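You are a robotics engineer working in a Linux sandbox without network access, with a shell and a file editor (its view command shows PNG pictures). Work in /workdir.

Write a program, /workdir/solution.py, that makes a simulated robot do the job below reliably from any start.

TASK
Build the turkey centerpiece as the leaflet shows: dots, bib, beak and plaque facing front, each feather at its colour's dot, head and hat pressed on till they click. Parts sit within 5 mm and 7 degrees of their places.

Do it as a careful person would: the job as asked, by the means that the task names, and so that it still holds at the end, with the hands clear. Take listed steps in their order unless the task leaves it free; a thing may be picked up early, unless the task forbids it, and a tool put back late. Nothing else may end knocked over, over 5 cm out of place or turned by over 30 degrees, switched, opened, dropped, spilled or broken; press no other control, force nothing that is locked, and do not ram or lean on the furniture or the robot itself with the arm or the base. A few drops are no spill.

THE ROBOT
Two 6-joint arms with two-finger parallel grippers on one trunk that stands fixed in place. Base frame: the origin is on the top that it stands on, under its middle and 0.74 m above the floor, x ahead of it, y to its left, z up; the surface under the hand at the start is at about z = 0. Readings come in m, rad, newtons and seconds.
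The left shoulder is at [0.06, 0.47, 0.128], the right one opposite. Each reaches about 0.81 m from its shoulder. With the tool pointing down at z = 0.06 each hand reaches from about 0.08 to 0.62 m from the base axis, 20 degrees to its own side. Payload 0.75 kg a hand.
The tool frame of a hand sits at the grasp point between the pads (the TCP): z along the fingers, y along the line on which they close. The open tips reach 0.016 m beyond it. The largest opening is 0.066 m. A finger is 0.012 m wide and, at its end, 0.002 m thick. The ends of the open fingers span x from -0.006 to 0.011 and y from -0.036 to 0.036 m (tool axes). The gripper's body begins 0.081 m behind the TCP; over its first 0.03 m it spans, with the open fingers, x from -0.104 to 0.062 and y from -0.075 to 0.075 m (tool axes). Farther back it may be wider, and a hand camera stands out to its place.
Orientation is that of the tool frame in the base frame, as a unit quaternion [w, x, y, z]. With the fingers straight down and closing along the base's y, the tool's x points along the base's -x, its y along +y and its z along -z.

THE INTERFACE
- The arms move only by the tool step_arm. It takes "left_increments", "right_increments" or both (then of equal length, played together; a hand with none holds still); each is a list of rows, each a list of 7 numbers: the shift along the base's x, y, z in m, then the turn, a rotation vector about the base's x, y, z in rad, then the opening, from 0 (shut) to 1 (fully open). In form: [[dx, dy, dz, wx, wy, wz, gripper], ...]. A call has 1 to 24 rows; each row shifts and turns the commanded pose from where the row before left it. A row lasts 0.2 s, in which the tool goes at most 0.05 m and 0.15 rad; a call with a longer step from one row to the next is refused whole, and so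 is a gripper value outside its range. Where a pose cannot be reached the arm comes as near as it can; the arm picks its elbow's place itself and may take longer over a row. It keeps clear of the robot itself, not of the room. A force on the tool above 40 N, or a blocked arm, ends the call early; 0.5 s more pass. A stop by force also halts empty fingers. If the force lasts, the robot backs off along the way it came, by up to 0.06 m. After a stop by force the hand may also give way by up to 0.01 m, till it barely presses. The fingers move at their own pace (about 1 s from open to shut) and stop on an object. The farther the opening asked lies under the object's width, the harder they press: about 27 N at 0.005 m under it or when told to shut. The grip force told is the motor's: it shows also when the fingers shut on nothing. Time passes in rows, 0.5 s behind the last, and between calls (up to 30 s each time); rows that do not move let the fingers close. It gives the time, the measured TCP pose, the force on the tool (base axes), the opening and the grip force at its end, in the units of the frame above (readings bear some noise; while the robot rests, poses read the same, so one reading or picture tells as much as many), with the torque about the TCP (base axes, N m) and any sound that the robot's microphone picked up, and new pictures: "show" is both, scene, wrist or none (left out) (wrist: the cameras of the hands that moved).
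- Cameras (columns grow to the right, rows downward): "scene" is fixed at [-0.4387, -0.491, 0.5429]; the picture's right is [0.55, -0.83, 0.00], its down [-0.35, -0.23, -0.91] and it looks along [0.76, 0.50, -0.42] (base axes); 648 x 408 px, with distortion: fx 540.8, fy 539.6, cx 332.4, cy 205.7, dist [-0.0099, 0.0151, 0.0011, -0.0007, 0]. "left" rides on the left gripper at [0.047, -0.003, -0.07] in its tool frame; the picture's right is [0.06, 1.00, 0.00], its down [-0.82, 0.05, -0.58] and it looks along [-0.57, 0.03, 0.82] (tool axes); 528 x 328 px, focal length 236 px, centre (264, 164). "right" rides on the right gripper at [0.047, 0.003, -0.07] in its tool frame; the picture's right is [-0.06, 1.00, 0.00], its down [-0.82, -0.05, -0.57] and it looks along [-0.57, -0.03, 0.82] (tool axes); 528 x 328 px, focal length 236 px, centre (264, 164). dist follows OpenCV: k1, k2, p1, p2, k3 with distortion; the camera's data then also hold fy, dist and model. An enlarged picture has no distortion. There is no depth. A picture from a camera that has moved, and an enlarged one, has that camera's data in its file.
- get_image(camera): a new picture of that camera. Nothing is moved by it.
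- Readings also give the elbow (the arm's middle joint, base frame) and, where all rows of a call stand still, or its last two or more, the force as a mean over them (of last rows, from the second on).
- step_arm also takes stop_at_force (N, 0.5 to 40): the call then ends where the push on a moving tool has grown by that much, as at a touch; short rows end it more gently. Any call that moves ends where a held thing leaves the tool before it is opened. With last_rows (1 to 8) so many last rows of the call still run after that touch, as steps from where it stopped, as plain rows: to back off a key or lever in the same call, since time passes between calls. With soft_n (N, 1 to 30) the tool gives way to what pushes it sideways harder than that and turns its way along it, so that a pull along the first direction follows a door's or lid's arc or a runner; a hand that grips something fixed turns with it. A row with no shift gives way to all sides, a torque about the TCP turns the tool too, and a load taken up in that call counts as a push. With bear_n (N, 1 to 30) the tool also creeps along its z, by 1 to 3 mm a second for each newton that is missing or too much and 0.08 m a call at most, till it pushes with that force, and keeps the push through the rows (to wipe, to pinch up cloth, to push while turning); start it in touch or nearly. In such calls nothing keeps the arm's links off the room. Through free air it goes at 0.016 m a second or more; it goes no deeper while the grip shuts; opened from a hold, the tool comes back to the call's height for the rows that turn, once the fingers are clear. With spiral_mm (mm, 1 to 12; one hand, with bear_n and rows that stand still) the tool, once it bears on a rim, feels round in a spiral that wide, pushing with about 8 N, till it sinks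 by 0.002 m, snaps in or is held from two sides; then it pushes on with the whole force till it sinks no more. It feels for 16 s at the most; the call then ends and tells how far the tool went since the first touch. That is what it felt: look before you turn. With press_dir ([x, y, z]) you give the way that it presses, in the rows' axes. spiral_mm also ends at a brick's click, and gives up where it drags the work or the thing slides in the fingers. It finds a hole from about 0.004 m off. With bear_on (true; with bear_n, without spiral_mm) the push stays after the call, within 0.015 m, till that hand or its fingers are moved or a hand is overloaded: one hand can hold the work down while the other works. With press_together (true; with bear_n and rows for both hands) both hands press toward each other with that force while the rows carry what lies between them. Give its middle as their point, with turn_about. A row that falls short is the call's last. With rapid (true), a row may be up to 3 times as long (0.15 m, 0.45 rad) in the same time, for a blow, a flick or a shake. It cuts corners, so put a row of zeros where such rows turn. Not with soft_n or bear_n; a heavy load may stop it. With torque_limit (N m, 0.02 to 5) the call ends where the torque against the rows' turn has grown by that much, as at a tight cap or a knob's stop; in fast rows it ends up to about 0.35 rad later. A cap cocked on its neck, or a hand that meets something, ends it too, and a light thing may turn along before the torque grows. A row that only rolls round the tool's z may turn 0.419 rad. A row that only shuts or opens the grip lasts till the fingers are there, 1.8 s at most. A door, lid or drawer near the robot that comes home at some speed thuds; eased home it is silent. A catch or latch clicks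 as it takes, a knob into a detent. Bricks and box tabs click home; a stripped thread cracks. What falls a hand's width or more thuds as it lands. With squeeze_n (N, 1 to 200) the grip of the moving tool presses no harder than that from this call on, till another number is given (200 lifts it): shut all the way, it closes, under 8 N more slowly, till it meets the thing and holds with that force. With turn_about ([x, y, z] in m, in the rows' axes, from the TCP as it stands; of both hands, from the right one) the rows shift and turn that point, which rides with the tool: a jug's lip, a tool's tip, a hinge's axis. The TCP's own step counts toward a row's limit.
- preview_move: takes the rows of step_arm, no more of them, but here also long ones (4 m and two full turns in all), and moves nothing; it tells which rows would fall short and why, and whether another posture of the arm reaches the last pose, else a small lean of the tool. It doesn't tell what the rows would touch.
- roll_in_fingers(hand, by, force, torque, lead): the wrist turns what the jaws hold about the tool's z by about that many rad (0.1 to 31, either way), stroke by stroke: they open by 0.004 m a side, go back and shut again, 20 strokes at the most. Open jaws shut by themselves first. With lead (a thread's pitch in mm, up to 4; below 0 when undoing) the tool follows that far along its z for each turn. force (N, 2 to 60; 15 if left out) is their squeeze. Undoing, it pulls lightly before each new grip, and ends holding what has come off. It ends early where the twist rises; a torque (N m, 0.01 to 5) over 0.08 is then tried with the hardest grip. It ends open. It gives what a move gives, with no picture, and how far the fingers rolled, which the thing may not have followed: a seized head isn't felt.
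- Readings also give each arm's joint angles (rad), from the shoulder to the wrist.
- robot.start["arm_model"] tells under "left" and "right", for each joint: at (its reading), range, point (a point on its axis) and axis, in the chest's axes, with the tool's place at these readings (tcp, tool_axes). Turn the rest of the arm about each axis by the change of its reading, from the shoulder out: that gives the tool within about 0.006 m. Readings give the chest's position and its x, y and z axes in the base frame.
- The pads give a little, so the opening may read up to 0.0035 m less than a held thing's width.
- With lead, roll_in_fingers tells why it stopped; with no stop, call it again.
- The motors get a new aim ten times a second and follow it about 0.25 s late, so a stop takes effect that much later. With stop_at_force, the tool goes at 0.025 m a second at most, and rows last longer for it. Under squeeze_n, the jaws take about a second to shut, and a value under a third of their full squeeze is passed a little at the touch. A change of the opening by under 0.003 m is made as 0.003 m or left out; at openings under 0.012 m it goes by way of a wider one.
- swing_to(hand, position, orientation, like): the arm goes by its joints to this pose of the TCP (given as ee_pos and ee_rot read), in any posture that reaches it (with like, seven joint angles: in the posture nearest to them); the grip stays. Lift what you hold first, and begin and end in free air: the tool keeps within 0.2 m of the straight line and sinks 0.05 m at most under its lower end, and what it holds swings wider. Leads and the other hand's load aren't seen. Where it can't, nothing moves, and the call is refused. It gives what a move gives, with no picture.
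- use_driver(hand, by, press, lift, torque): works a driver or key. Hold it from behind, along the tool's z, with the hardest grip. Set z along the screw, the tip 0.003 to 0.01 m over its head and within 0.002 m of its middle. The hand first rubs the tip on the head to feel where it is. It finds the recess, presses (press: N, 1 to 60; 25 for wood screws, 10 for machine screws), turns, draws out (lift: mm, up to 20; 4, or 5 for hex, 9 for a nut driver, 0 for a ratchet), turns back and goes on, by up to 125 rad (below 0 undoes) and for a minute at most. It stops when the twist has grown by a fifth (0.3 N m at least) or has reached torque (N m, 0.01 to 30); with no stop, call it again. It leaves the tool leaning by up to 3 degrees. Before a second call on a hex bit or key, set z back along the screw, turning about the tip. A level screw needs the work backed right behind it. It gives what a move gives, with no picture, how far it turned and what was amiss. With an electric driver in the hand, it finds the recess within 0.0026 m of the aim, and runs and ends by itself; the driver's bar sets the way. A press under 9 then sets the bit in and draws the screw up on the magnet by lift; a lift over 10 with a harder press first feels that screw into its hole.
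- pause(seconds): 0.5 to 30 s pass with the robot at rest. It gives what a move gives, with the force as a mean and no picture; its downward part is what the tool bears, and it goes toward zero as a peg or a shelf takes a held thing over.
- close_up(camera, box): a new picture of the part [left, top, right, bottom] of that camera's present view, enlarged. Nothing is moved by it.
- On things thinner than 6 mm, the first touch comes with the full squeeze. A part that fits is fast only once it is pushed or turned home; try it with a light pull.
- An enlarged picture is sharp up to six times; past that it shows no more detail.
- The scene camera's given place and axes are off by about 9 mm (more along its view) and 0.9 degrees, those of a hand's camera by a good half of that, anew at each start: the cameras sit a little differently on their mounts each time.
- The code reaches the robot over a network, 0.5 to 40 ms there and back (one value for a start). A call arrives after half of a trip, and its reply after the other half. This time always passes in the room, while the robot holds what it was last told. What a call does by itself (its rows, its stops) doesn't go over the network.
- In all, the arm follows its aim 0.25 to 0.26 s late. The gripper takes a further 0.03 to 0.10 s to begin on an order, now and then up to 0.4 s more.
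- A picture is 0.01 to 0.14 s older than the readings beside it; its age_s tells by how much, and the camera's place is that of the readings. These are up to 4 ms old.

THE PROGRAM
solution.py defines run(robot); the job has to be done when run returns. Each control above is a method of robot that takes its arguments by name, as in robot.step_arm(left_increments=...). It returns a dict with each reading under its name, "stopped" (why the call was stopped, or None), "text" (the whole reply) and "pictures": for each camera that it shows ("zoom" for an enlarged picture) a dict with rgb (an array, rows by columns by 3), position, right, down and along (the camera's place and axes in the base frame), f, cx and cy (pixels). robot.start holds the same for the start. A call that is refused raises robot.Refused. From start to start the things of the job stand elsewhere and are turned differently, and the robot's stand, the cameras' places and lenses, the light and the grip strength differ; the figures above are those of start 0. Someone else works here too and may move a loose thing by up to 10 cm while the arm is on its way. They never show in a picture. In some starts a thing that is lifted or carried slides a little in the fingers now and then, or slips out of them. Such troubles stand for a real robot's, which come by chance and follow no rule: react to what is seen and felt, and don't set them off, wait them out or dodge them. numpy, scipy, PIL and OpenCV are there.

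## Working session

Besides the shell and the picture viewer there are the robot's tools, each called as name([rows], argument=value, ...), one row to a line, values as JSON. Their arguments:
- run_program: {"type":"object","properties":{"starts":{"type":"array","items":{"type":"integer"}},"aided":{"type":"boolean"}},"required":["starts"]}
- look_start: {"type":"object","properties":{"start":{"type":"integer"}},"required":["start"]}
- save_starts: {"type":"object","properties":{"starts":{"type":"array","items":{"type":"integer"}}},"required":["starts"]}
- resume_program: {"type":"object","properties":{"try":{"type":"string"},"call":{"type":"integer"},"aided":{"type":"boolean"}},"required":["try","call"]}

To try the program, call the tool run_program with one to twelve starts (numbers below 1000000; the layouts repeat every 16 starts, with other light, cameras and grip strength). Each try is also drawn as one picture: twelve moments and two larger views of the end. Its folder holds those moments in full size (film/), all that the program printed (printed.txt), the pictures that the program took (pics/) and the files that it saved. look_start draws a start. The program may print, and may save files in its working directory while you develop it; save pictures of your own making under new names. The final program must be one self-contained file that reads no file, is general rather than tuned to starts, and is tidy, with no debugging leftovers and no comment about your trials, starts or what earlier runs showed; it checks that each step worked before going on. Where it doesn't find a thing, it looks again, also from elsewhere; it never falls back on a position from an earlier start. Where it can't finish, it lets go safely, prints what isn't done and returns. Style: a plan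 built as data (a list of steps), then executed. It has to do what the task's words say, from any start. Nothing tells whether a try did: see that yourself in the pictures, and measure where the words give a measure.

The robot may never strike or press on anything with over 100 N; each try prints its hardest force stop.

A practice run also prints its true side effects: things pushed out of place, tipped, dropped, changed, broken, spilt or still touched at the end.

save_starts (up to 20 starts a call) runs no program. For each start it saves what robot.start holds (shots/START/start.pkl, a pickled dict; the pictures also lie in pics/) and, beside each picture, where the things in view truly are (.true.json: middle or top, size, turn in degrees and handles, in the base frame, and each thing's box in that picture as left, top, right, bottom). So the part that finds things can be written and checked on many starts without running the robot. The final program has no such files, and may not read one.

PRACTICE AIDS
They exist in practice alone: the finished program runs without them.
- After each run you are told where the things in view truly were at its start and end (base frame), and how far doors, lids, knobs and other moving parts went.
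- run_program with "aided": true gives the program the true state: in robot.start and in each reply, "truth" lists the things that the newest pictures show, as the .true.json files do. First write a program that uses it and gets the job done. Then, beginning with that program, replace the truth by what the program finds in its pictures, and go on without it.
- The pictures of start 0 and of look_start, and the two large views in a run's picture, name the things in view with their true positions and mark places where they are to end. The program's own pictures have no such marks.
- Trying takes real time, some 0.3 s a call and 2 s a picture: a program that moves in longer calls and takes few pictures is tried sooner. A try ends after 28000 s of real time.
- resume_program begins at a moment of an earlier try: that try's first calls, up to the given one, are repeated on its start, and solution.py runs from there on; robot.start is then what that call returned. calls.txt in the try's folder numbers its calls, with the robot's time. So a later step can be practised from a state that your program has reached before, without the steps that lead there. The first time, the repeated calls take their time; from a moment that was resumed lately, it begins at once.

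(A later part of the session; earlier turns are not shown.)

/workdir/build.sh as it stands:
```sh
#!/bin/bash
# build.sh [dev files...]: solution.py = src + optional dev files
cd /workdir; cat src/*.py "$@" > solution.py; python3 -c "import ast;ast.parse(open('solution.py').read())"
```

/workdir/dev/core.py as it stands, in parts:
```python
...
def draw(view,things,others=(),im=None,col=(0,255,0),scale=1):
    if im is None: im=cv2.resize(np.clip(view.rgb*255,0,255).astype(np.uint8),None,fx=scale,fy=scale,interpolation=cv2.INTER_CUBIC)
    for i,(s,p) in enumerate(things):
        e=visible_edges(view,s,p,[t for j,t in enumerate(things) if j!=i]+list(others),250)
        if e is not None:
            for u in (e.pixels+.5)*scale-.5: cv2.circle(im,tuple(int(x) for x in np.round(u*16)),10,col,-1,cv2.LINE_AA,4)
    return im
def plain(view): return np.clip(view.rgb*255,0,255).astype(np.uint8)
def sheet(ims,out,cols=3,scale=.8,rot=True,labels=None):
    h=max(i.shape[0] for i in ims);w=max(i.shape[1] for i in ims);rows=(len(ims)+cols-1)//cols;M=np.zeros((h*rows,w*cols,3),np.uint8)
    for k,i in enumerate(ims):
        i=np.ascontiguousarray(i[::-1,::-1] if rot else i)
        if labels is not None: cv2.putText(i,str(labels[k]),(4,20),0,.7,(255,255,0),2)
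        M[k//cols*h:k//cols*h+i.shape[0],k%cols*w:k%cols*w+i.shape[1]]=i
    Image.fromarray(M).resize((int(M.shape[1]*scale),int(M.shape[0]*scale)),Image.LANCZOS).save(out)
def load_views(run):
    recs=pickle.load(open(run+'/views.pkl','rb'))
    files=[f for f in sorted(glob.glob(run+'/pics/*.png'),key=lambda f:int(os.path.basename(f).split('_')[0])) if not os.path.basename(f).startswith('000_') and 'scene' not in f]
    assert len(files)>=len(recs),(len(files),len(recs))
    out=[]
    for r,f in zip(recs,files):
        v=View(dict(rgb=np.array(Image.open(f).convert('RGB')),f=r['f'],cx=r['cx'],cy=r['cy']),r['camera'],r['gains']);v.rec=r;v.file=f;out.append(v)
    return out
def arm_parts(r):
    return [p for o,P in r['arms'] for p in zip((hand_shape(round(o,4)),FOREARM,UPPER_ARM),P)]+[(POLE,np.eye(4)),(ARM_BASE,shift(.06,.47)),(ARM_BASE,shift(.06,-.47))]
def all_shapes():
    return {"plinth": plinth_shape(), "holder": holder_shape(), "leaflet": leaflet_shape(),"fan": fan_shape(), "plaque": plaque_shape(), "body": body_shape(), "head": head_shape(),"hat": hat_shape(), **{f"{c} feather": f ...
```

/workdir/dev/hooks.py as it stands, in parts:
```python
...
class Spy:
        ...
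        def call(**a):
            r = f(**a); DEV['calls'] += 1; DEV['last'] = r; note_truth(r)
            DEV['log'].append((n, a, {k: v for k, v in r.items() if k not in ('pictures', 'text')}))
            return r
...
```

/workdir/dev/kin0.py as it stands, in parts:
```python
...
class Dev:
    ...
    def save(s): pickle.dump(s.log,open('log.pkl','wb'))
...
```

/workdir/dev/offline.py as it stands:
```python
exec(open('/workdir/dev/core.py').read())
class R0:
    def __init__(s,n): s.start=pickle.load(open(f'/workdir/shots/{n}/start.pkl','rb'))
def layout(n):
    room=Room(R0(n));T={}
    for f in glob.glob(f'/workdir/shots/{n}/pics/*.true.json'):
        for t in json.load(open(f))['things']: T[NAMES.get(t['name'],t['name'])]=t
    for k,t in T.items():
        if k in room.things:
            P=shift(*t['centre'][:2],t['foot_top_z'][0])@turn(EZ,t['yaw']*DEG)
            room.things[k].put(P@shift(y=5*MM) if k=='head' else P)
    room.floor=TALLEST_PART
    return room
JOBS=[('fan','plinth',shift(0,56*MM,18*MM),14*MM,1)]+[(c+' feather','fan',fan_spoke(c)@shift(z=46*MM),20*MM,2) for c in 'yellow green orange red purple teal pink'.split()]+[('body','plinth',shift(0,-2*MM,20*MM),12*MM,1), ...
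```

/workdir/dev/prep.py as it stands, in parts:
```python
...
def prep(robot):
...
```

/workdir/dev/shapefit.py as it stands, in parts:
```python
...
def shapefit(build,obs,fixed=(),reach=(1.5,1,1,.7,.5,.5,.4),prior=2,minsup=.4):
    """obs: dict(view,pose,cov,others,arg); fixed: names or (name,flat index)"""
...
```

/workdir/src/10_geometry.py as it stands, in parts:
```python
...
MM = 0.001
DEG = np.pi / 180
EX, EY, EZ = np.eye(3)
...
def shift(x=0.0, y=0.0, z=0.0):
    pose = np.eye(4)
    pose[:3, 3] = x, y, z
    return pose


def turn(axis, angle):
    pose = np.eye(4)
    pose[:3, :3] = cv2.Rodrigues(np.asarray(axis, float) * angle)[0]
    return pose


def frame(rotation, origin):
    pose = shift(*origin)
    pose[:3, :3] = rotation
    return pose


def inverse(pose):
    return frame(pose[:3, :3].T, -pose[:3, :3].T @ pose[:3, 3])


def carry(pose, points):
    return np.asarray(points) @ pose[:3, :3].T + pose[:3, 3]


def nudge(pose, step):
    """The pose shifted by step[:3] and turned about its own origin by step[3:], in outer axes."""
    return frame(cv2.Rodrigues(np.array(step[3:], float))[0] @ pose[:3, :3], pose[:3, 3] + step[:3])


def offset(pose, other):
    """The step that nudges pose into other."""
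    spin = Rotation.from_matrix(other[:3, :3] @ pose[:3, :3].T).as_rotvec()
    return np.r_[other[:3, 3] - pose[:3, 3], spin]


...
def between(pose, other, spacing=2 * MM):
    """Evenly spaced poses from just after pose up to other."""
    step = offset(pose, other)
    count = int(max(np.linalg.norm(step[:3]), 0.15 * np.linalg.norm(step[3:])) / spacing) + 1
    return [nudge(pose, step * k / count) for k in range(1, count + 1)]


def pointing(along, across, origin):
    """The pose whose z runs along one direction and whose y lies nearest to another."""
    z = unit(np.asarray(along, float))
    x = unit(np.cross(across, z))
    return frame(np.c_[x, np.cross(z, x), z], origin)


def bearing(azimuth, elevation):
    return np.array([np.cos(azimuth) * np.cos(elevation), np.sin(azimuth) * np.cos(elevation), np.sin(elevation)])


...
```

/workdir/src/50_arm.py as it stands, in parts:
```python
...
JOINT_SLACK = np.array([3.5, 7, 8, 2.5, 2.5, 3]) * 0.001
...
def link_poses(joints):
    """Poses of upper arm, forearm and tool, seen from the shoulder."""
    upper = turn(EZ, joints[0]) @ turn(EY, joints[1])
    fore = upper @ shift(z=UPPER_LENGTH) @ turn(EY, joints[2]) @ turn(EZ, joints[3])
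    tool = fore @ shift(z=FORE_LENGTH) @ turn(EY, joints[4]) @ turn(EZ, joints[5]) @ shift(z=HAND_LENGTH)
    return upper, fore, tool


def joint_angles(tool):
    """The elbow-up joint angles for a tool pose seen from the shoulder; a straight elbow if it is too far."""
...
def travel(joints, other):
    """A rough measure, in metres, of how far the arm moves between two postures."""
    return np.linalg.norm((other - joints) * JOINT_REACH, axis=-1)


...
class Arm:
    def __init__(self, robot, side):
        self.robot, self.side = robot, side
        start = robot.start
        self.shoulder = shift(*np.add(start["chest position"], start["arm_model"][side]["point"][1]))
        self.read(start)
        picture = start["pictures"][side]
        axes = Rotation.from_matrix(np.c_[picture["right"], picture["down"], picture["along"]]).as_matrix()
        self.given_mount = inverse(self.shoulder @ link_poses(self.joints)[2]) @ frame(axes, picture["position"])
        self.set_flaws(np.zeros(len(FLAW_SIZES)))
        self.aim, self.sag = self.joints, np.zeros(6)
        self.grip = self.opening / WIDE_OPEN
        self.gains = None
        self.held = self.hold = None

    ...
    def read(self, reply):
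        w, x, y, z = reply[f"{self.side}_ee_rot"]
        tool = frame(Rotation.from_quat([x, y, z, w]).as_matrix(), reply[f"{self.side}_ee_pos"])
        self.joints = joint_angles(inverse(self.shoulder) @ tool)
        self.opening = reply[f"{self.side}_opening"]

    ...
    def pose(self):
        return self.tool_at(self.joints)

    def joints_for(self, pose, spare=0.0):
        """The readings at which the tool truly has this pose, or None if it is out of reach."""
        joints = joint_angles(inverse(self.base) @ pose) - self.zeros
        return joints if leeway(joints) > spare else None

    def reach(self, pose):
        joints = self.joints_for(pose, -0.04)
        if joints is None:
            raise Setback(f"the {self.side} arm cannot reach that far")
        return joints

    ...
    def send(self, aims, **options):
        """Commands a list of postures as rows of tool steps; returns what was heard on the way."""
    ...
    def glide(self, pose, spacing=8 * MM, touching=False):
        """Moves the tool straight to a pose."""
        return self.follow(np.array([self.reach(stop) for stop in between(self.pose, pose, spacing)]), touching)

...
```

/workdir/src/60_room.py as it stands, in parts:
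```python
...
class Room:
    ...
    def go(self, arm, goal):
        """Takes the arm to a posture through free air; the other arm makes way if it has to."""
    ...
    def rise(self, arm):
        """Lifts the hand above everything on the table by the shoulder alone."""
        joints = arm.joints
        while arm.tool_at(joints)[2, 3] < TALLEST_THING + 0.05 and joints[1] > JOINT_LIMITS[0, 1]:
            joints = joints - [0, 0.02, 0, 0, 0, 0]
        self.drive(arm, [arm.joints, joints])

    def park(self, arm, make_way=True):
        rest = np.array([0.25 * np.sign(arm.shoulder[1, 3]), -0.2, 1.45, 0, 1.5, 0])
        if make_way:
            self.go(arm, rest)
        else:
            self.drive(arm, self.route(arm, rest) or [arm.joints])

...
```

```bash
cd /workdir; cut -c1-330 runs/011_start0/dev.txt; grep -v sight runs/011_start5/dev.txt | cut -c1-330
```

```text
[64] rms [1.07 0.64 1.1  0.63 0.39 0.47]
[64] plinth to go [ 99.87 -20.57] -3.173676976653363
[64] path 15
[69]    sight plinth left sup 0.99 n 300 [-0.31  0.51  0.54] [-0.08  0.01 -0.1 ]
[71]    sight plinth left sup 0.96 n 268 [ 0.31 -0.17  0.15] [-0.03  0.04  0.17]
[80]    sight plinth left sup 1.00 n 400 [-2.41 -1.61 -0.06] [0.03 0.   0.16]
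[80] plinth c [0.292, 0.047, 0.016] yaw 30.0 tilt 0 z [0.0, 0.032]
[80] plinth to go [13.94  6.28] 0.9811948754393748
[80] path 4
[84]    sight plinth left sup 1.00 n 295 [-0.23 -0.22  0.61] [-0.04  0.07 -0.19]
[86]    sight plinth left sup 0.97 n 262 [ 0.06 -0.05 -0.19] [-0.11 -0.02  0.14]
[97]    sight plinth left sup 1.00 n 387 [ 0.09 -0.11 -0.17] [ 0.02 -0.01 -0.38]
[97] plinth c [0.299, 0.05, 0.016] yaw 30.0 tilt 0 z [0.0, 0.032]
[97] plinth to go [7.51 3.13] 1.3867854913676416
[97] path 4
[101]    sight plinth left sup 1.00 n 299 [ 0.35 -0.62  0.61] [-0.21 -0.01  0.04]
[103]    sight plinth left sup 0.99 n 259 [-0.44  0.21  0.79] [ 0.01  0.   -0.02]
[116]    sight plinth left sup 1.00 n 400 [ 0.19 -0.09 -0.03] [ 0.02  0.02 -0.07]
[116] plinth c [0.299, 0.05, 0.016] yaw 30.0 tilt 0 z [0.0, 0.032]
[116] plinth to go [7.8  3.07] 1.216663114075456
[116] path 4
[120]    sight plinth left sup 1.00 n 285 [0.43 0.34 0.27] [-0.06  0.   -0.03]
[122]    sight plinth left sup 0.99 n 254 [-0.51 -0.33  0.24] [0.04 0.12 0.05]
[135]    sight plinth left sup 1.00 n 400 [-0.01  0.28 -0.14] [ 0.03  0.04 -0.05]
[135] plinth c [0.299, 0.049, 0.016] yaw 30.0 tilt 0 z [0.0, 0.032]
[135] == fan right lean 20
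[141]    sight fan right sup 0.85 n 197 [1.94 0.35 0.95] [-0.08  0.06 -0.02]
[143]    sight fan right sup 0.77 n 222 [ 0.15  0.33 -0.05] [ 0.16 -0.07 -0.05]
[146] opening 0.018 for 0.018600000000000002 26.8
[153]    sight plinth left sup 0.88 n 288 [ 1.66 -0.58 -0.12] [-0.09 -0.16 -0.02]
[153]    sight fan left sup 0.83 n 334 [3.21 1.75 2.55] [-0.53 -0.75  0.02]
[153]   cmp left [2.84 0.34 2.85] [-0.84 -0.33 -0.02] sd [0.88 0.55 0.57] [0.27 0.28 0.24]
[155]    sight plinth left sup 0.79 n 276 [ 1.61 -0.33 -0.41] [-0.06 -0.14 -0.06]
[155]    sight fan left sup 0.74 n 343 [-0.99 -0.82 -1.59] [-0.07 -0.06 -0.12]
[155]   cmp left [-1.06 -0.02 -0.85] [-0.08 -0.12 -0.05] sd [0.76 0.48 0.53] [0.21 0.22 0.18]
[160]    sight plinth left sup 0.60 n 254 [-0.21 -0.86 -0.07] [-0.07  0.03 -0.16]
[160]    sight fan left sup 0.62 n 381 [-0.62 -0.76  0.14] [0.27 0.31 0.2 ]
[160]   cmp left [-0.16  0.06  0.27] [0.14 0.04 0.07] sd [0.29 0.2  0.23] [0.17 0.18 0.15]
[161]    sight plinth right sup 0.94 n 217 [-0.04 -1.19 -0.79] [-0.24  0.19 -0.1 ]
[161]    sight fan right sup 0.71 n 210 [-0.28 -0.28 -0.84] [0.24 0.21 0.09]
[161]   cmp right [-0.13 -0.07 -0.12] [ 0.1   0.05 -0.04] sd [0.24 0.18 0.22] [0.15 0.16 0.13]
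[162]   at [-0.5  -0.97 19.41  0.15  0.09 -0.04]
[163]   at [ 0.41  0.23 21.06 -0.09 -0.34  0.07]
[164]   at [-2.6   0.93 16.65  0.22  0.42 -0.03]
[165]   at [ 1.5   0.79 19.47 -0.01 -0.24 -0.25]
[166]    sight plinth left sup 0.56 n 259 [-0.52 -0.55 -0.43] [ 0.01  0.04 -0.14]
[166]    sight fan left sup 0.63 n 381 [-0.5  -1.14 -1.42] [-0.09  0.19  0.18]
[166]   cmp left [ 0.12  0.02 -0.37] [0.02 0.07 0.08] sd [0.27 0.2  0.22] [0.15 0.16 0.14]
[167]   push 0.01 [ 0.03  0.36 11.5   0.03 -0.2   0.27] [1.6, 8.4, 2.4]
[168]   push 0.004 [ 0.07 -0.25  5.12  0.19 -0.11  0.12] [-4.3, -14.1, -3.6]
[169]   push -0.004 [ 1.63  0.66  4.47  0.14 -0.72  0.28] [-1.7, -4.2, 5.7]
[170]   push -0.008 [ 2.32  1.31  4.36  0.4  -1.01  0.42] [-1.4, -4.9, 7.3]
[171]    sight plinth left sup 0.56 n 282 [-0.94  0.01 -0.82] [ 0.02  0.01 -0.18]
[171]    sight fan left sup 0.55 n 297 [-0.89 -0.57 -0.65] [-0.34  0.54 -0.04]
[171]   cmp left [-0.12  0.12 -0.07] [-0.02  0.13  0.  ] sd [0.25 0.18 0.2 ] [0.14 0.15 0.12]
[171] fan c [0.271, 0.099, 0.062] yaw 30.0 tilt 0 z [0.021, 0.103]
[172] spiral t: 384.4
left_ee_pos: [0.3314, 0.2092, 0.0956]
left_ee_rot: [-0.174, 0.636, 0.684, -0.311]
left_ft_force: [-0.9, 0.9, 0.3]
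left_mean force: [-1.39, 0.73, 0.18]
left_torque: [0.0, -0.06, 0.0]
left_opening: 0.0656
left_grasp_force: 0.1
left_joint angles: [0.504, 0.445, 0.0, 1.566, 0.51, 1.663, -1.087]
left_elbow: [0.2199, 0.381, 0.3729]
right_ee_pos: [0.2676, 0.1051, 0.0836]
right_ee_rot: [0.194, -0.318, 0.926, 0.062]
right_ft_force: [0.8, 9.1, 10.5]
right_mean force: [-0.47, -0.63, 9.79]
right_torque: [-0.23, 0.15, -0.04]
right_opening: 0.0184
right_grasp_force: 27.5
right_joint angles: [1.306,
[172] [ 3.37  3.13  1.1   1.34 -1.81  1.95]
[173]    sight plinth left sup 0.56 n 285 [-2.25  0.84 -0.94] [0.02 0.03 0.2 ]
[173]    sight fan left sup 0.51 n 295 [-0.25 -1.17  2.38] [-0.46  0.6  -1.45]
[173]   cmp failed left
[173] fan c [0.27, 0.099, 0.062] yaw 31.0 tilt 0 z [0.021, 0.103]
[174] after [ 3.55  2.97  1.09  1.33 -1.93  1.84] [-1.0, 8.9, 11.2]
[179]    sight plinth left sup 0.57 n 269 [-1.39 -0.81 -0.71] [0.07 0.05 0.68]
[179]    sight fan left sup 0.57 n 315 [-0.89 -1.43  2.6 ] [-1.09  0.35 -1.09]
[179]   cmp left [-0.14 -0.02  0.35] [-0.01  0.07 -0.17] sd [0.24 0.18 0.19] [0.13 0.13 0.11]
[179] [ 3.41  2.95  1.44  1.32 -1.86  1.67] fan c [0.27, 0.096, 0.062] yaw 31.0 tilt 0 z [0.021, 0.103]
[179] == yellow feather left lean 0
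[184]    sight yellow feather left sup 0.90 n 291 [-2.54  3.47  0.12] [ 1.11  0.07 -0.25]
[186]    sight yellow feather left sup 0.85 n 310 [ 0.05 -0.6   0.66] [-0.27  0.18 -0.73]
[192] opening 0.0068 for 0.0070999999999999995 27.2
[198]    sight fan right sup 0.64 n 315 [-1.03 -2.68  1.42] [-0.84  0.63 -0.75]
[198]    sight yellow feather right sup 0.95 n 156 [2.66 3.62 0.94] [ 3.15 -1.81  0.9 ]
[198]   cmp right [-2.34 -0.8   1.62] [-1.39  2.41  0.91] sd [0.96 0.6  0.61] [0.59 0.92 0.5 ]
[200]    sight fan right sup 0.65 n 301 [-1.08 -3.43  1.39] [-1.1   0.7  -0.88]
[200]    sight yellow feather right sup 0.94 n 240 [-0.29  0.36 -1.76] [ 1.43 -0.46  0.6 ]
[200]   cmp right [ 0.92  0.19 -0.74] [-0.68  0.78  0.41] sd [0.8  0.49 0.57] [0.42 0.65 0.35]
[204]    sight fan right sup 0.55 n 314 [-3.76 -5.39  1.96] [-1.29  0.92 -0.67]
[204]   cmp failed right
[205]    sight fan left sup 0.73 n 180 [-1.41 -3.23  1.52] [-0.22 -0.2  -0.69]
[205]    sight yellow feather left sup 0.52 n 286 [ 1.62  4.37 -1.15] [-2.09  2.1  -3.92]
[205]   cmp failed left
[206]   at [-0.61 -0.67 23.86 -0.06 -0.16 -0.17]
[207]   at [-0.03  2.2  27.07  0.47  0.04 -0.14]
[208]   at [ 1.33  1.41 24.05  0.29 -0.16 -0.01]
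[209]   at [-0.89 -2.94 24.13 -0.56  0.19  0.06]
[210]    sight fan right sup 0.51 n 320 [-4.07 -6.    1.19] [-1.31  0.94 -0.77]
[210]   cmp failed right
[211]   push 0.016 [-0.85  3.26 23.54  1.37 -0.11  0.26] [3.6, -4.2, 10.9]
[212]   push 0.01 [-0.97  4.69 23.74  2.09 -0.07  0.18] [0.3, 1.9, 11.3]
[213]   push -0.004 [-0.04  2.24  6.7   1.7  -0.19  0.14] [-2.5, 2.7, 7.6]
[214]   push -0.008 [0.26 3.37 4.93 2.02 0.07 0.02] [-1.2, 0.8, 10.3]
[215]    sight fan right sup 0.57 n 311 [-3.76 -6.1   1.46] [-1.48  1.06 -0.87]
[215]    sight yellow feather right sup 0.86 n 237 [2.24 1.32 0.18] [-2.06  3.33 -1.57]
[215]   cmp right [-1.57 -0.9  -1.31] [ 1.32 -2.49 -0.66] sd [0.24 0.23 0.25] [0.24 0.27 0.29]
[215] yellow feather c [0.272, 0.099, 0.144] yaw -149.0 tilt 4 z [0.084, 0.205]
[216] spiral t: 487.0
left_ee_pos: [0.2726, 0.1054, 0.1684]
left_ee_rot: [0.007, 0.961, 0.275, -0.013]
left_ft_force: [0.2, -2.6, 9.9]
left_mean force: [-0.62, 0.39, 10.84]
left_torque: [0.08, -0.15, 0.21]
left_opening: 0.0071
left_grasp_force: 27.1
left_joint angles: [1.03, 0.22, 0.0, 1.485, 0.028, 1.431, -1.56]
left_elbow: [0.1241, 0.364, 0.4081]
right_ee_pos: [0.3731, 0.0746, 0.1643]
right_ee_rot: [-0.546, 0.722, 0.425, -0.006]
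right_ft_force: [-2.4, -2.3, -0.2]
right_mean force: [-3.29, -3.18, 0.11]
right_torque: [0.06, -0.07, 0.02]
right_opening: 0.066
right_grasp_force: 0.1
right_joint angles: [0.761
[216] [ 0.77  2.89 -1.31  3.93 -2.91 -1.28]
[217]    sight fan right sup 0.55 n 311 [-3.5  -6.23  2.14] [-1.5   1.01 -0.82]
[217]    sight yellow feather right sup 0.86 n 227 [1.72 1.41 1.99] [ 1.44  1.18 -0.67]
[217]   cmp right [-0.63 -0.59  0.13] [-0.2  0.3  0. ] sd [0.2  0.2  0.22] [0.21 0.22 0.26]
[217] yellow feather c [0.271, 0.099, 0.141] yaw -150.0 tilt 3 z [0.08, 0.201]
[218] after [ 0.32  2.12 -1.19  3.7  -2.71 -1.43] [-1.3, -0.7, 8.9]
[223]    sight fan right sup 0.56 n 313 [-3.07 -6.28  2.66] [-1.33  1.02 -0.94]
[223]    sight yellow feather right sup 0.93 n 249 [1.91 0.65 2.09] [ 1.42  1.94 -0.56]
[223]   cmp right [-0.36 -0.22  0.12] [-0.26  0.07  0.08] sd [0.18 0.19 0.2 ] [0.2  0.19 0.24]
[223] [-0.12  1.96 -1.08  3.45 -2.64 -1.35] yellow feather c [0.271, 0.099, 0.141] yaw -149.0 tilt 4 z [0.08, 0.201]
[223] cpu 11 s, wall 319 s
[69] rms [0.64 0.6  0.93 0.53 0.43 0.34]
[69] plinth to go [ 34.23 -39.06] -132.43392146242647
[69] path 41
[87] plinth c [0.322, 0.056, 0.016] yaw 44.0 tilt 0 z [0.0, 0.032]
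[87] plinth to go [-11.81  -5.42] -12.858705396443655
[87] path 6
[107] plinth c [0.32, 0.053, 0.016] yaw 37.0 tilt 0 z [0.0, 0.032]
[107] plinth to go [-9.62 -2.33] -6.418469670638927
[107] path 5
[124] plinth c [0.318, 0.052, 0.016] yaw 35.0 tilt 0 z [0.0, 0.032]
[124] plinth to go [-8.45 -1.78] -3.7729392555255674
[124] path 4
[138] plinth c [0.319, 0.051, 0.016] yaw 34.0 tilt 0 z [0.0, 0.032]
[138] == fan right lean 20
[151] opening 0.0181 for 0.018600000000000002 33.2
[157]   cmp failed left
[159]   cmp failed left
[164]   cmp left [-0.93 -0.05 -8.24] [-0.15  4.   -6.74] sd [0.41 0.95 0.49] [1.21 0.52 0.83]
[165]   cmp right [0.66 0.91 0.11] [-0.54 -2.96  6.1 ] sd [0.26 0.53 0.29] [0.45 0.23 0.21]
[166]   at [ 2.38  2.7  17.6   0.88 -0.3  -0.44]
[167]   at [-0.19 -0.62 17.64 -0.11  0.09  0.17]
[168]   at [-0.66 -1.5  16.97 -0.34  0.16  0.24]
[169]   at [-0.42 -0.88 18.22 -0.05  0.21  0.02]
[170]   cmp left [-0.22  0.85 -1.73] [ 0.22  0.03 -0.16] sd [0.25 0.49 0.27] [0.4  0.22 0.21]
[171]   push 0.01 [-1.43 -1.28  7.51 -0.27  0.12 -0.36] [-1.9, -9.2, -3.2]
[172]   push 0.004 [-0.93 -0.45  5.09 -0.   -0.08 -0.12] [-1.1, -4.8, -0.3]
[173]   push -0.004 [ 0.24  0.29  4.76  0.2  -0.61 -0.05] [1.0, 4.0, 10.0]
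[174]   push -0.008 [ 0.79  0.78  4.73  0.58 -1.09 -0.12] [-5.4, -13.9, 5.8]
[175]   cmp left [-0.12  0.43 -0.39] [ 0.2   0.08 -0.04] sd [0.21 0.44 0.24] [0.34 0.21 0.2 ]
[175] fan c [0.286, 0.097, 0.062] yaw 35.0 tilt 0 z [0.021, 0.103]
[176] spiral t: 395.5
left_ee_pos: [0.2346, 0.2091, 0.0927]
left_ee_rot: [0.351, 0.795, 0.33, 0.37]
left_ft_force: [-0.8, 1.2, 0.3]
left_mean force: [-0.66, 0.41, 0.17]
left_torque: [-0.02, -0.01, 0.04]
left_opening: 0.0655
left_grasp_force: 0.1
left_joint angles: [1.517, -0.115, 0.0, 2.639, -1.587, 0.93, 0.429]
left_elbow: [0.0611, 0.4451, 0.433]
right_ee_pos: [0.2829, 0.0913, 0.0941]
right_ee_rot: [-0.102, 0.936, 0.292, 0.169]
right_ft_force: [6.2, 16.3, 11.0]
right_mean force: [-0.23, -0.89, 10.07]
right_torque: [-0.1, 0.13, -0.04]
right_opening: 0.0181
right_grasp_force: 32.9
right_joint angles: [1.243
[176] [ 1.87  1.99  1.44  1.83 -2.29  1.39]
[177]   cmp left [-0.41 -0.03  0.45] [ 0.26 -0.1  -0.03] sd [0.18 0.4  0.22] [0.31 0.21 0.19]
[177] fan c [0.286, 0.097, 0.062] yaw 35.0 tilt 2 z [0.021, 0.104]
[178] after [ 1.45  1.76  1.8   2.11 -2.41  1.25] [6.3, 15.6, 9.9]
[183]   cmp left [-0.28 -0.15  0.21] [-0.06 -0.02 -0.04] sd [0.16 0.38 0.21] [0.27 0.2  0.18]
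[183] [ 1.11  1.53  2.01  2.05 -2.42  1.22] fan c [0.285, 0.098, 0.062] yaw 35.0 tilt 0 z [0.021, 0.103]
[183] == yellow feather left lean 0
[197] opening 0.007 for 0.0070999999999999995 33.4
[203]   cmp right [-0.46  3.61  1.  ] [-1.88  2.47  1.03] sd [1.05 0.42 0.63] [0.46 1.08 0.47]
[205]   cmp right [ 0.19 -0.63  0.27] [-0.28  1.   -0.09] sd [0.88 0.33 0.59] [0.33 0.77 0.33]
[209]   cmp failed right
[210]   cmp left [0.26 0.88 0.58] [-0.15  0.77  0.18] sd [0.31 0.15 0.3 ] [0.27 0.53 0.27]
[211]   at [ 0.93  1.05 23.8   0.3   0.1   0.06]
[212]   at [-1.19 -0.32 23.92  0.04  0.08 -0.06]
[213]   at [-0.4  -0.07 27.26  0.18 -0.21 -0.04]
[214]   at [-1.02 -0.02 22.65  0.14  0.04  0.05]
[215]   cmp failed right
[216]   push 0.016 [-0.63 -0.46 17.55  0.08  0.18  0.02] [-2.0, 4.0, -1.5]
[217]   push 0.01 [-1.    1.07 12.1   0.28  0.1   0.13] [1.9, -1.8, 0.9]
[218]   push -0.004 [-0.24  1.89  0.06  0.5   0.02  0.07] [0.0, -0.9, 2.1]
[219]   push -0.008 [ 0.12  2.43 -0.37  0.83 -0.08 -0.18] [0.4, -0.1, 4.5]
[220]   cmp failed right
[220] yellow feather c [0.287, 0.099, 0.141] yaw -145.0 tilt 3 z [0.08, 0.201]
[221] spiral t: 501.0
left_ee_pos: [0.2849, 0.0978, 0.1682]
left_ee_rot: [0.022, 0.959, 0.282, -0.029]
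left_ft_force: [0.8, -2.8, 13.7]
left_mean force: [-0.55, 0.09, 10.48]
left_torque: [0.11, 0.11, -0.01]
left_opening: 0.007
left_grasp_force: 33.3
left_joint angles: [0.997, 0.25, 0.0, 1.443, 0.068, 1.422, -1.583]
left_elbow: [0.132, 0.359, 0.4041]
right_ee_pos: [0.4035, 0.0417, 0.1663]
right_ee_rot: [-0.533, 0.761, 0.364, -0.058]
right_ft_force: [0.8, 1.1, 0.7]
right_mean force: [1.6, 1.4, 0.34]
right_torque: [-0.01, 0.02, 0.04]
right_opening: 0.0659
right_grasp_force: 0.1
right_joint angles: [0.684, 0.8
[221] [ 0.69  6.41 -1.11  1.8  -0.49 -0.99]
[222]   cmp failed right
[222] yellow feather c [0.288, 0.097, 0.141] yaw -146.0 tilt 2 z [0.081, 0.201]
[223] after [ 0.55  6.34 -1.11  1.84 -0.39 -0.99] [0.9, -2.8, 13.7]
[228]   cmp failed right
[228] [ 0.51  6.04 -1.23  1.73 -0.35 -0.99] yellow feather c [0.287, 0.099, 0.14] yaw -145.0 tilt 3 z [0.08, 0.201]
[228] cpu 11 s, wall 335 s
```

```bash
cd /workdir
cat > dev/show.py <<'EOF'
# show.py RUN calls [scale]: pictures with the prior (red) and fitted (green) edges
exec(open('/workdir/dev/core.py').read())
S=all_shapes();ims=[];lab=[]
for run,calls in zip(sys.argv[1::2],sys.argv[2::2]):
  V={v.rec['call']:v for v in load_views(run if '/' in run else 'runs/'+run)}
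  for c in calls.split(','):
    raw=c.endswith('r');v=V[int(c.rstrip('r'))];im=plain(v);im=np.clip(im*(140/max(np.percentile(im,80),60)),0,255).astype(np.uint8)
    for n,p,cov,fp,fc,sup,cnt in ([] if raw else v.rec['fits'][-3:]):
        oth=arm_parts(v.rec)+[(S[m],P) for m,P in v.rec['things'].items() if m!=n]
        im=draw(v,[(S[n],fp)],oth,im)
    ims.append(im);lab.append('%s %s '%(c,v.rec['side'][0])+' '.join('%.2f'%f[5] for f in v.rec['fits'][-3:]))
sheet(ims,'/workdir/pics/a.png',cols=3,scale=1,labels=lab)
EOF
python3 dev/show.py 011_start0 153,160,161,198,204,205 011_start5 157,164,165,203,209,210
```

```text
(no output)
```

View /workdir/pics/a.png

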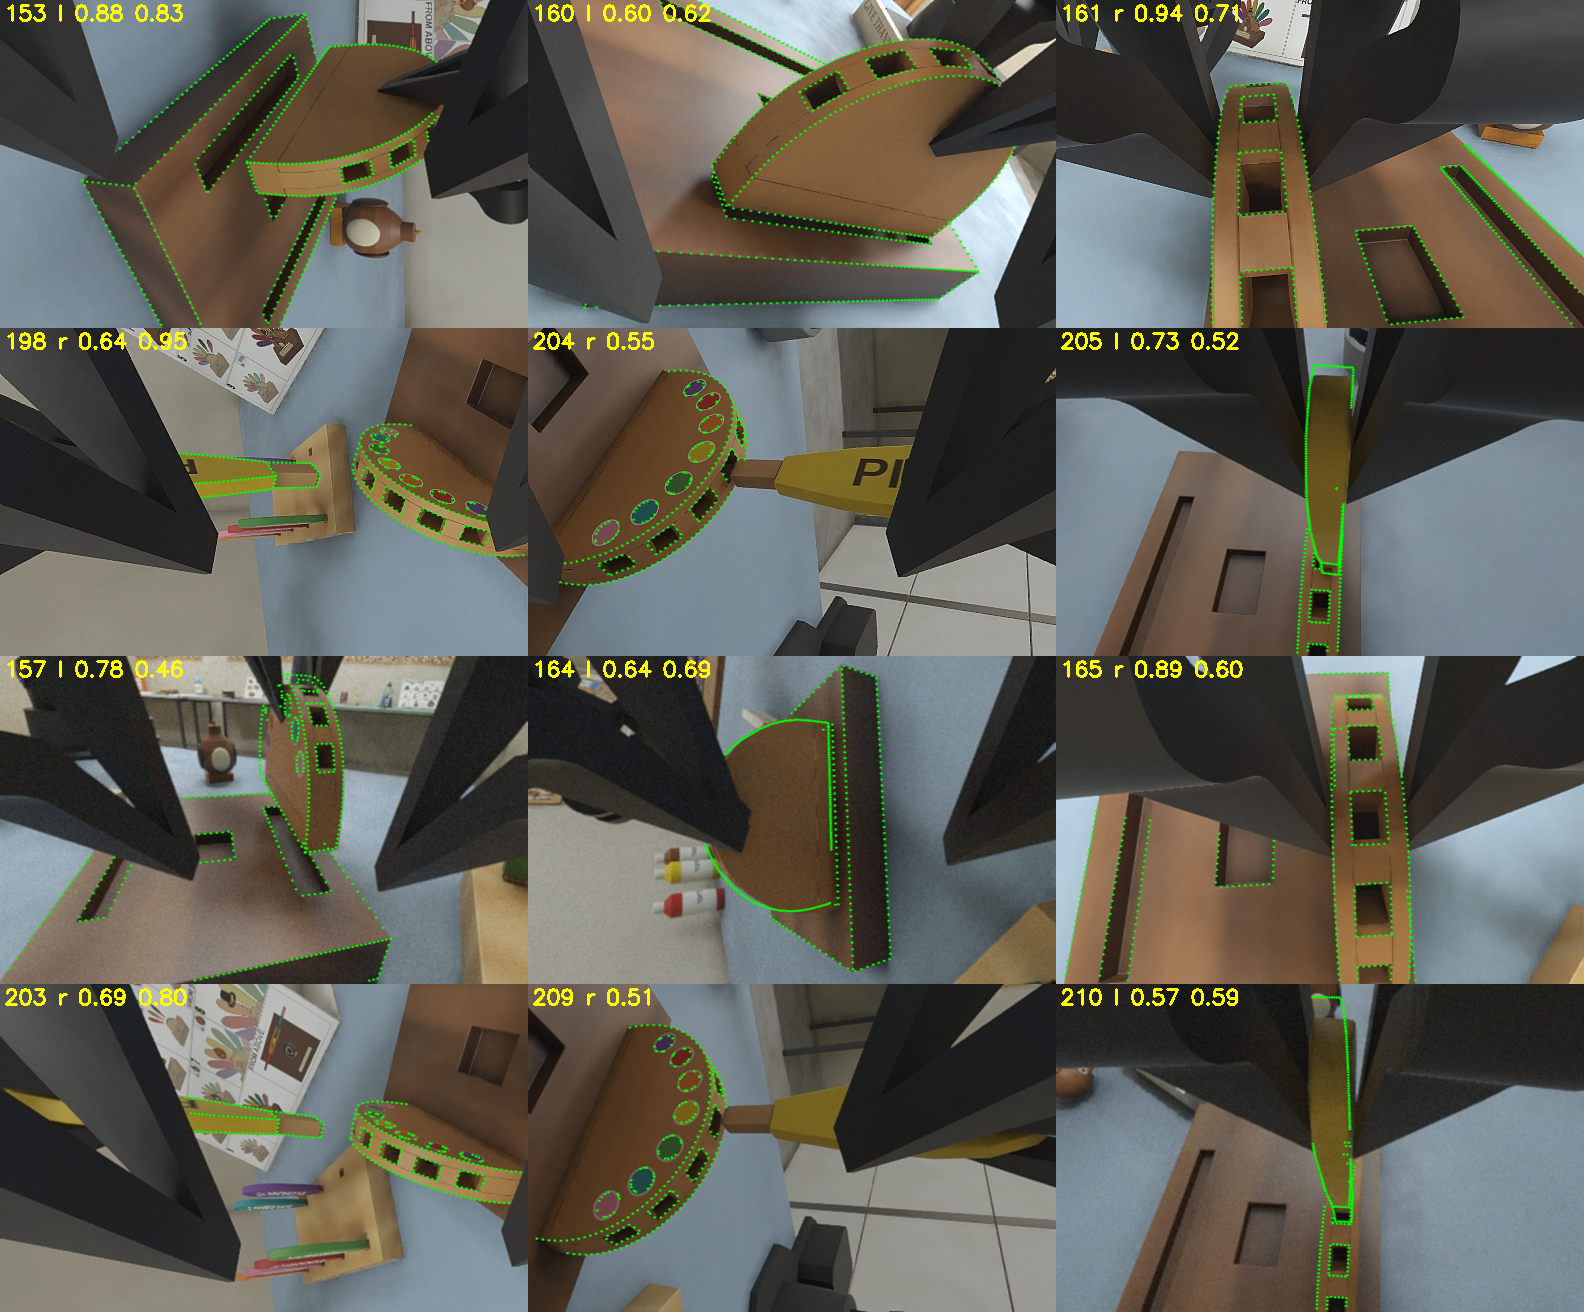

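```bash
cd /workdir; cat > dev/d1.py <<'EOF'
exec(open('dev/core.py').read())
def P(r,h):
    w,x,y,z=r[h+'_ee_rot'];return inverse(shift(.06,.47 if h=='left' else -.47,.128))@frame(Rotation.from_quat([x,y,z,w]).as_matrix(),r[h+'_ee_pos'])
for run,n,h,a,b in (('011_start0',0,'right',141,171),('011_start0',0,'left',184,211)):
    log=pickle.load(open(f'runs/{run}/log.pkl','rb'))[0];st=pickle.load(open(f'shots/{n}/start.pkl','rb'));C=P(st,h);q=joint_angles(C)
    for i,(name,args,r) in enumerate(log):
        rows=args.get(h+'_increments')
        if rows:
            A=[]
            for row in rows: C=nudge(C,np.array(row[:6]));A.append(joint_angles(C))
            q1=joint_angles(P(r,h))
            if a<=i+1<=b and len(A)>1: print(i+1,'%2d'%len(rows),'moved',np.rint((q1-q)*1000).astype(int),' lead',np.round((A[-2]-A[-1])*1000,1),' q-leadaim',np.round((q1-A[-2])*1000,1))
            q=q1
    print()
EOF
python3 dev/d1.py
```

```text
142 11 moved [ -47   56   85   40 -150    2]  lead [-3.5  7.   8.   2.5 -2.5 -3. ]  q-leadaim [ 13.3 -16.5   6.2 -23.   11.7   4.7]
144  7 moved [-15  14  39  -4 -58   6]  lead [-3.5  7.   8.  -2.5 -2.5  3. ]  q-leadaim [ 13.4 -15.8   0.4 -16.8  15.9  -1.1]
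145  4 moved [ 0  1  3 -1 -2  0]  lead [ 0.  -7.   8.  -2.5 -2.5  0. ]  q-leadaim [ 10.5   0.4  -2.  -16.5  17.8   2.4]
146  3 moved [ 0 -1  2  1 -7 -1]  lead [0. 0. 0. 0. 0. 0.]  q-leadaim [ 10.1  -7.7   7.7 -18.3   8.3   1.7]
147  8 moved [  0 -29 -47   6  78 -25]  lead [ 0.  -7.  -8.   2.5  2.5 -3. ]  q-leadaim [ 10.1  10.7  13.1 -20.2   9.5   6.1]
148 24 moved [  485   263  -777   -14    56 -1212]  lead [-30.1 -22.1  38.4   5.9 -13.1  62.7]  q-leadaim [ 28.5   4.    4.2   1.4  -3.7 -59.9]
149  9 moved [ 176  153  -53   95  -93 -215]  lead [ 3.5  7.   8.   2.5 -2.5 -3. ]  q-leadaim [ -0.6 -14.3  23.1  11.7  -5.7  -5.5]
154  8 moved [  -1   -9  111  -27 -103   32]  lead [ 3.5 -7.   8.  -2.5 -2.5  3. ]  q-leadaim [ -5.2   5.1  23.9  13.3 -14.8 -16.2]
162  4 moved [ 2 -3 -6  6 13  1]  lead [ 3.5  7.  -8.   2.5  2.5  3. ]  q-leadaim [ -7.1 -15.7  47.4  11.5 -21.4 -17.2]
163  4 moved [  4   4 -11  -8   5   1]  lead [ 3.5  7.  -8.  -2.5  2.5  3. ]  q-leadaim [ -5.  -18.4  43.5  11.3 -17.8 -16.9]
164  4 moved [-1  0 12 13 -6  2]  lead [-3.5  7.   8.   2.5 -2.5  0. ]  q-leadaim [  2.9 -21.1  35.5  13.6 -15.1 -12.2]
165  4 moved [  0   9 -23 -11   9   2]  lead [-3.5  7.  -8.  -2.5  2.5 -3. ]  q-leadaim [  3.9 -15.3  36.7  14.6 -13.   -5.2]
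167  9 moved [  1  -9  42  -1 -34   2]  lead [ 0.  -7.   8.   0.  -2.5  3. ]  q-leadaim [  1.3  -5.4  24.1  10.8 -11.1 -14.4]
168  8 moved [ -2   0  21   1 -21   6]  lead [-3.5  7.   8.  -0.  -2.5  3. ]  q-leadaim [  2.8 -21.7  29.4  13.5 -14.5 -13.2]
169  9 moved [  3   0   5  -9 -11   4]  lead [ 3.5  7.   8.  -2.5 -2.5  3. ]  q-leadaim [ -1.5 -25.7  14.7   8.7  -3.  -15.4]
170 11 moved [  0  -4  10  -1 -12   1]  lead [-3.5  7.   8.   2.5 -2.5  3. ]  q-leadaim [  5.4 -32.2  15.    4.   -4.2 -17.9]

185 11 moved [  -1   -3  185   17 -186   -6]  lead [-3.5  7.   8.   2.5 -2.5 -3. ]  q-leadaim [ 13.4   4.7 -15.7 -22.2  37.7  18.5]
187  7 moved [  0  28  24  -1 -58   8]  lead [-3.5  7.   8.   0.  -2.5  3. ]  q-leadaim [ 14.9  -4.7 -13.4 -20.4  39.6  16.6]
188  4 moved [-4 11 -6  1 -4 -5]  lead [-3.5  7.  -8.  -0.  -2.5 -3. ]  q-leadaim [ 12.6  -2.5  -1.2 -20.1  37.7  21.2]
189  4 moved [ 5 -1  8 -2  1  0]  lead [ 3.5 -7.   8.   0.   2.5  3. ]  q-leadaim [  8.1  12.9 -13.  -21.9  32.   13.7]
190  4 moved [ -1   1 -12   4   2   0]  lead [-3.5 -7.  -8.   2.5 -0.   3. ]  q-leadaim [ 16.3  15.3  -5.1 -22.3  35.7  12.5]
191  4 moved [-6 -2 12  0 -6  1]  lead [-3.5 -7.   8.  -2.5 -2.5  3. ]  q-leadaim [ 11.2  15.9 -17.1 -14.9  33.7  12. ]
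192  3 moved [ 0  2 -2 -1  6  1]  lead [0. 0. 0. 0. 0. 0.]  q-leadaim [  8.1  10.5 -11.3 -18.8  37.2  15.8]
193 10 moved [   0  -33 -104   -5  141    1]  lead [-3.5 -7.  -8.  -2.5  2.5  0. ]  q-leadaim [ 13.   25.2  -8.6 -18.8  31.6  15.3]
194 22 moved [-696   73 -380   29  311    7]  lead [ 3.5  7.   8.   2.5 -2.5  3. ]  q-leadaim [  3.   12.6 -28.6 -19.9  35.4  -1.7]
199  8 moved [  28  -28  133  -43 -118   53]  lead [ 3.5 -7.   8.  -2.5 -2.5  3. ]  q-leadaim [  3.2  28.7 -25.4 -12.9  39.3   0.3]
206  4 moved [ 14 -17  22 -19 -25  24]  lead [ 3.5 -7.   8.  -2.5 -2.5  3. ]  q-leadaim [  6.5  27.5 -23.3 -15.8  39.7   6.5]
207  4 moved [ -4   1 -11   4   1  -4]  lead [-3.5  7.  -8.   2.5 -0.  -3. ]  q-leadaim [ 13.   12.9 -16.4 -20.1  38.8  14.7]
208  4 moved [-1  0  9 -3 -7 -3]  lead [ 0.   0.   8.  -2.5 -2.5 -3. ]  q-leadaim [  8.3  19.7 -32.  -17.8  35.9  14.1]
209  4 moved [ 1  0 -1  6 16 -1]  lead [ 3.5  0.   0.   2.5  2.5 -0. ]  q-leadaim [  4.5  19.4 -24.3 -19.6  41.4   9.2]
211  9 moved [  3 -13  21  -5 -42   2]  lead [ 3.5  7.   8.  -2.5 -2.5  3. ]  q-leadaim [  6.9  -1.5 -36.9 -15.9  40.9   5.1]
```

```bash
cd /workdir; cat > dev/d2.py <<'EOF'
exec(open('dev/core.py').read())
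def P(r,h):
    w,x,y,z=r[h+'_ee_rot'];return inverse(shift(.06,.47 if h=='left' else -.47,.128))@frame(Rotation.from_quat([x,y,z,w]).as_matrix(),r[h+'_ee_pos'])
def jac(q):
    T=link_poses(q)[2];return np.array([offset(T,link_poses(q+1e-5*e)[2])/1e-5 for e in np.eye(6)]).T
X=[];Y=[];Z=[]
for run,n in (('011_start0',0),('011_start5',5)):
  for h in('left','right'):
    log=pickle.load(open(f'runs/{run}/log.pkl','rb'))[0];st=pickle.load(open(f'shots/{n}/start.pkl','rb'));C=P(st,h);prev=None
    for i,(name,args,r) in enumerate(log):
        rows=args.get(h+'_increments')
        if rows:
            for row in rows: C=nudge(C,np.array(row[:6]))
            q=joint_angles(P(r,h));e=joint_angles(C)-q;tau=-jac(q).T@np.r_[r[h+'_ft_force'],r[h+'_torque']]
            if prev is not None and travel(q,prev[0])<.02 and 'bear_n' not in args: X.append(e-prev[1]);Y.append(tau-prev[2])
            if n==0 and h=='right' and (160<i<175 or i<40): print(i+1,len(rows),'e',np.round(e*1000,0),'tau',tau)
            prev=q,e,tau
X=np.array(X);Y=np.array(Y);print(len(X))
for j in range(6):
    k=(X[:,j]*Y[:,j]).sum()/(X[:,j]**2).sum();k2=(Y[:,j]**2).sum()/(X[:,j]*Y[:,j]).sum();print(j,'k %.1f %.1f'%(k,k2),'resid mrad %.2f'%(np.std(X[:,j]-Y[:,j]/k2)*1000),'sd e %.1f'%(X[:,j].std()*1000))
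EOF
python3 dev/d2.py
```

```text
2 9 e [ -2. -23.  27.   1.  -8.   0.] tau [-0.48  0.52  2.34 -0.17  2.38 -0.01]
10 12 e [-13. -32.  54.  25. -34. -18.] tau [-0.35  0.23  1.4  -0.28  1.3   0.02]
13 3 e [-13. -32.  54.  22. -34. -19.] tau [ 0.06  0.12  1.29 -0.12  1.13 -0.05]
15 3 e [-13. -31.  54.  27. -34. -19.] tau [ 0.34 -0.15  0.52  0.01  0.56 -0.01]
16 24 e [  9. -12.  32. -24. -18.   3.] tau [-0.26  0.15  2.52 -0.39  1.64 -0.1 ]
17 10 e [ 32. -11.  30. -38. -25.  28.] tau [ 0.41 -0.31 -0.12  0.22  0.21 -0.02]
162 4 e [  4.   9. -39. -14.  19.  14.] tau [ 0.31 -1.83 -2.12 -0.14 -1.25 -0.06]
163 4 e [  2.  11. -35.  -9.  15.  14.] tau [-0.49  0.47  1.68  0.01  1.45  0.04]
164 4 e [  1.  14. -44. -16.  18.  12.] tau [ 0.34 -1.42 -2.26 -0.11 -1.68 -0.06]
165 4 e [ -0.   8. -29. -12.  11.   8.] tau [-0.49 -0.92 -1.23 -0.26 -0.85 -0.01]
167 9 e [ -1.  12. -32. -11.  14.  11.] tau [-0.78  1.58  2.43  0.03  1.6   0.01]
168 8 e [  1.  15. -37. -13.  17.  10.] tau [ 0.43 -2.61 -4.21 -0.34 -2.84 -0.02]
169 9 e [ -2.  19. -23.  -6.   6.  12.] tau [-0.1   2.93  0.72  0.26 -0.89  0.11]
170 11 e [ -2.  25. -23.  -7.   7.  15.] tau [ 0.34  4.09  1.37  0.6  -0.76 -0.  ]
172 3 e [  1.  48. -79. -10.  69.  30.] tau [-1.39  6.54  5.51  0.2   2.1   0.  ]
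174 6 e [  0.  49. -82.  -7.  71.  26.] tau [-2.36  6.99  5.68 -0.04  2.1  -0.03]
175 4 e [  0.  49. -82.  -7.  71.  26.] tau [-0.93  6.09  4.79  0.29  1.62  0.  ]
140
0 k 57.1 223.0 resid mrad 3.92 sd e 4.6
1 k 101.7 1134.4 resid mrad 3.91 sd e 4.1
2 k 254.1 601.1 resid mrad 3.82 sd e 5.0
3 k 11.3 382.2 resid mrad 3.13 sd e 3.2
4 k 45.3 1497.3 resid mrad 4.16 sd e 4.2
5 k 20.0 36.3 resid mrad 3.43 sd e 5.1
```

```bash
cd /workdir; sed -i 's/self.grip = self.opening \/ WIDE_OPEN/self.grip = min(self.opening \/ WIDE_OPEN, 1.0)/' src/50_arm.py
cat > dev/e8.py <<'EOF'
def follow2(arm,path,relax,hold,slack,gain):
    steps=np.diff([arm.joints,*path],axis=0);leads=slack*np.sign(steps)*(abs(steps).sum(0)>.0007)
    aims=[*(path+leads)]+[path[-1]+leads[-1]]*hold+[path[-1]]*relax
    if relax or (np.sign(leads[0])!=np.sign(arm.lead)).any(): aims=[arm.joints+leads[0]]+aims
    arm.lead=leads[-1]*(1-relax)
    arm.send(np.array(aims)+arm.sag);arm.sag=arm.sag+gain*(path[-1]-arm.joints)
def run2(robot):
    room=Room(robot);rng=np.random.default_rng(int(abs(robot.start['left_ee_pos'][1])*1e4));out=[]
    for a in room.arms: room.rise(a)
    for a in room.arms: room.park(a)
    S1=JOINT_SLACK;S2=np.array([3,6.5,6,1.5,1.5,2.5])*.001
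    variants=[(1,2,S1,1,2.5),(0,0,S1,1,5),(0,0,S2,1,5),(0,0,S2,.6,5),(0,0,S2,.6,2.5),(0,1,S2,.6,1.7),(0,0,S2*.6,1,2.5)]
    for arm in room.arms:
        s=np.sign(arm.shoulder[1,3])
        for k in range(3):
            while True:
                lean=rng.uniform(-.7,.7);across=bearing(-s*60*DEG+rng.uniform(-.3,.3),0);along=carry(turn(across,lean),-EZ)
                P=pointing(along,across*rng.choice([-1,1]),[.3+rng.uniform(-.05,.05),s*rng.uniform(0,.12),.22]);d=carry(turn(across,lean*1.4),-EZ);tip=P@shift(z=.06)
                if all(arm.joints_for(shift(*(d*t))@P,.1) is not None for t in(-.03,.03)): break
            room.floor=.19;room.go(arm,arm.reach(shift(*(-d*.02))@P))
            for vi in rng.permutation(len(variants)):
                relax,hold,slack,gain,row=variants[vi];arm.glide(shift(*(-d*.012+rng.normal(size=3)*.001))@P);arm.lead=np.zeros(6)
                for st in range(4):
                    G=shift(*(d*(st*.005)))@P;path=np.array([arm.reach(p) for p in between(arm.pose,G,row*MM*1.2)])
                    follow2(arm,path,relax,hold,slack,gain)
                    e=offset(G@shift(z=.06),arm.pose@shift(z=.06));lat=e[:3]-d*(e[:3]@d)
                    out.append((vi,st,np.linalg.norm(lat)/MM,e[:3]@d/MM,*((arm.joints-path[-1])*1000)))
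                if not relax: arm.send([arm.aim-arm.lead])
        room.park(arm)
    np.save('pos.npy',np.array(out))
EOF
./build.sh dev/hooks.py dev/e8.py; python3 dev/fake.py 0 && echo ok
```

```text
ok
```

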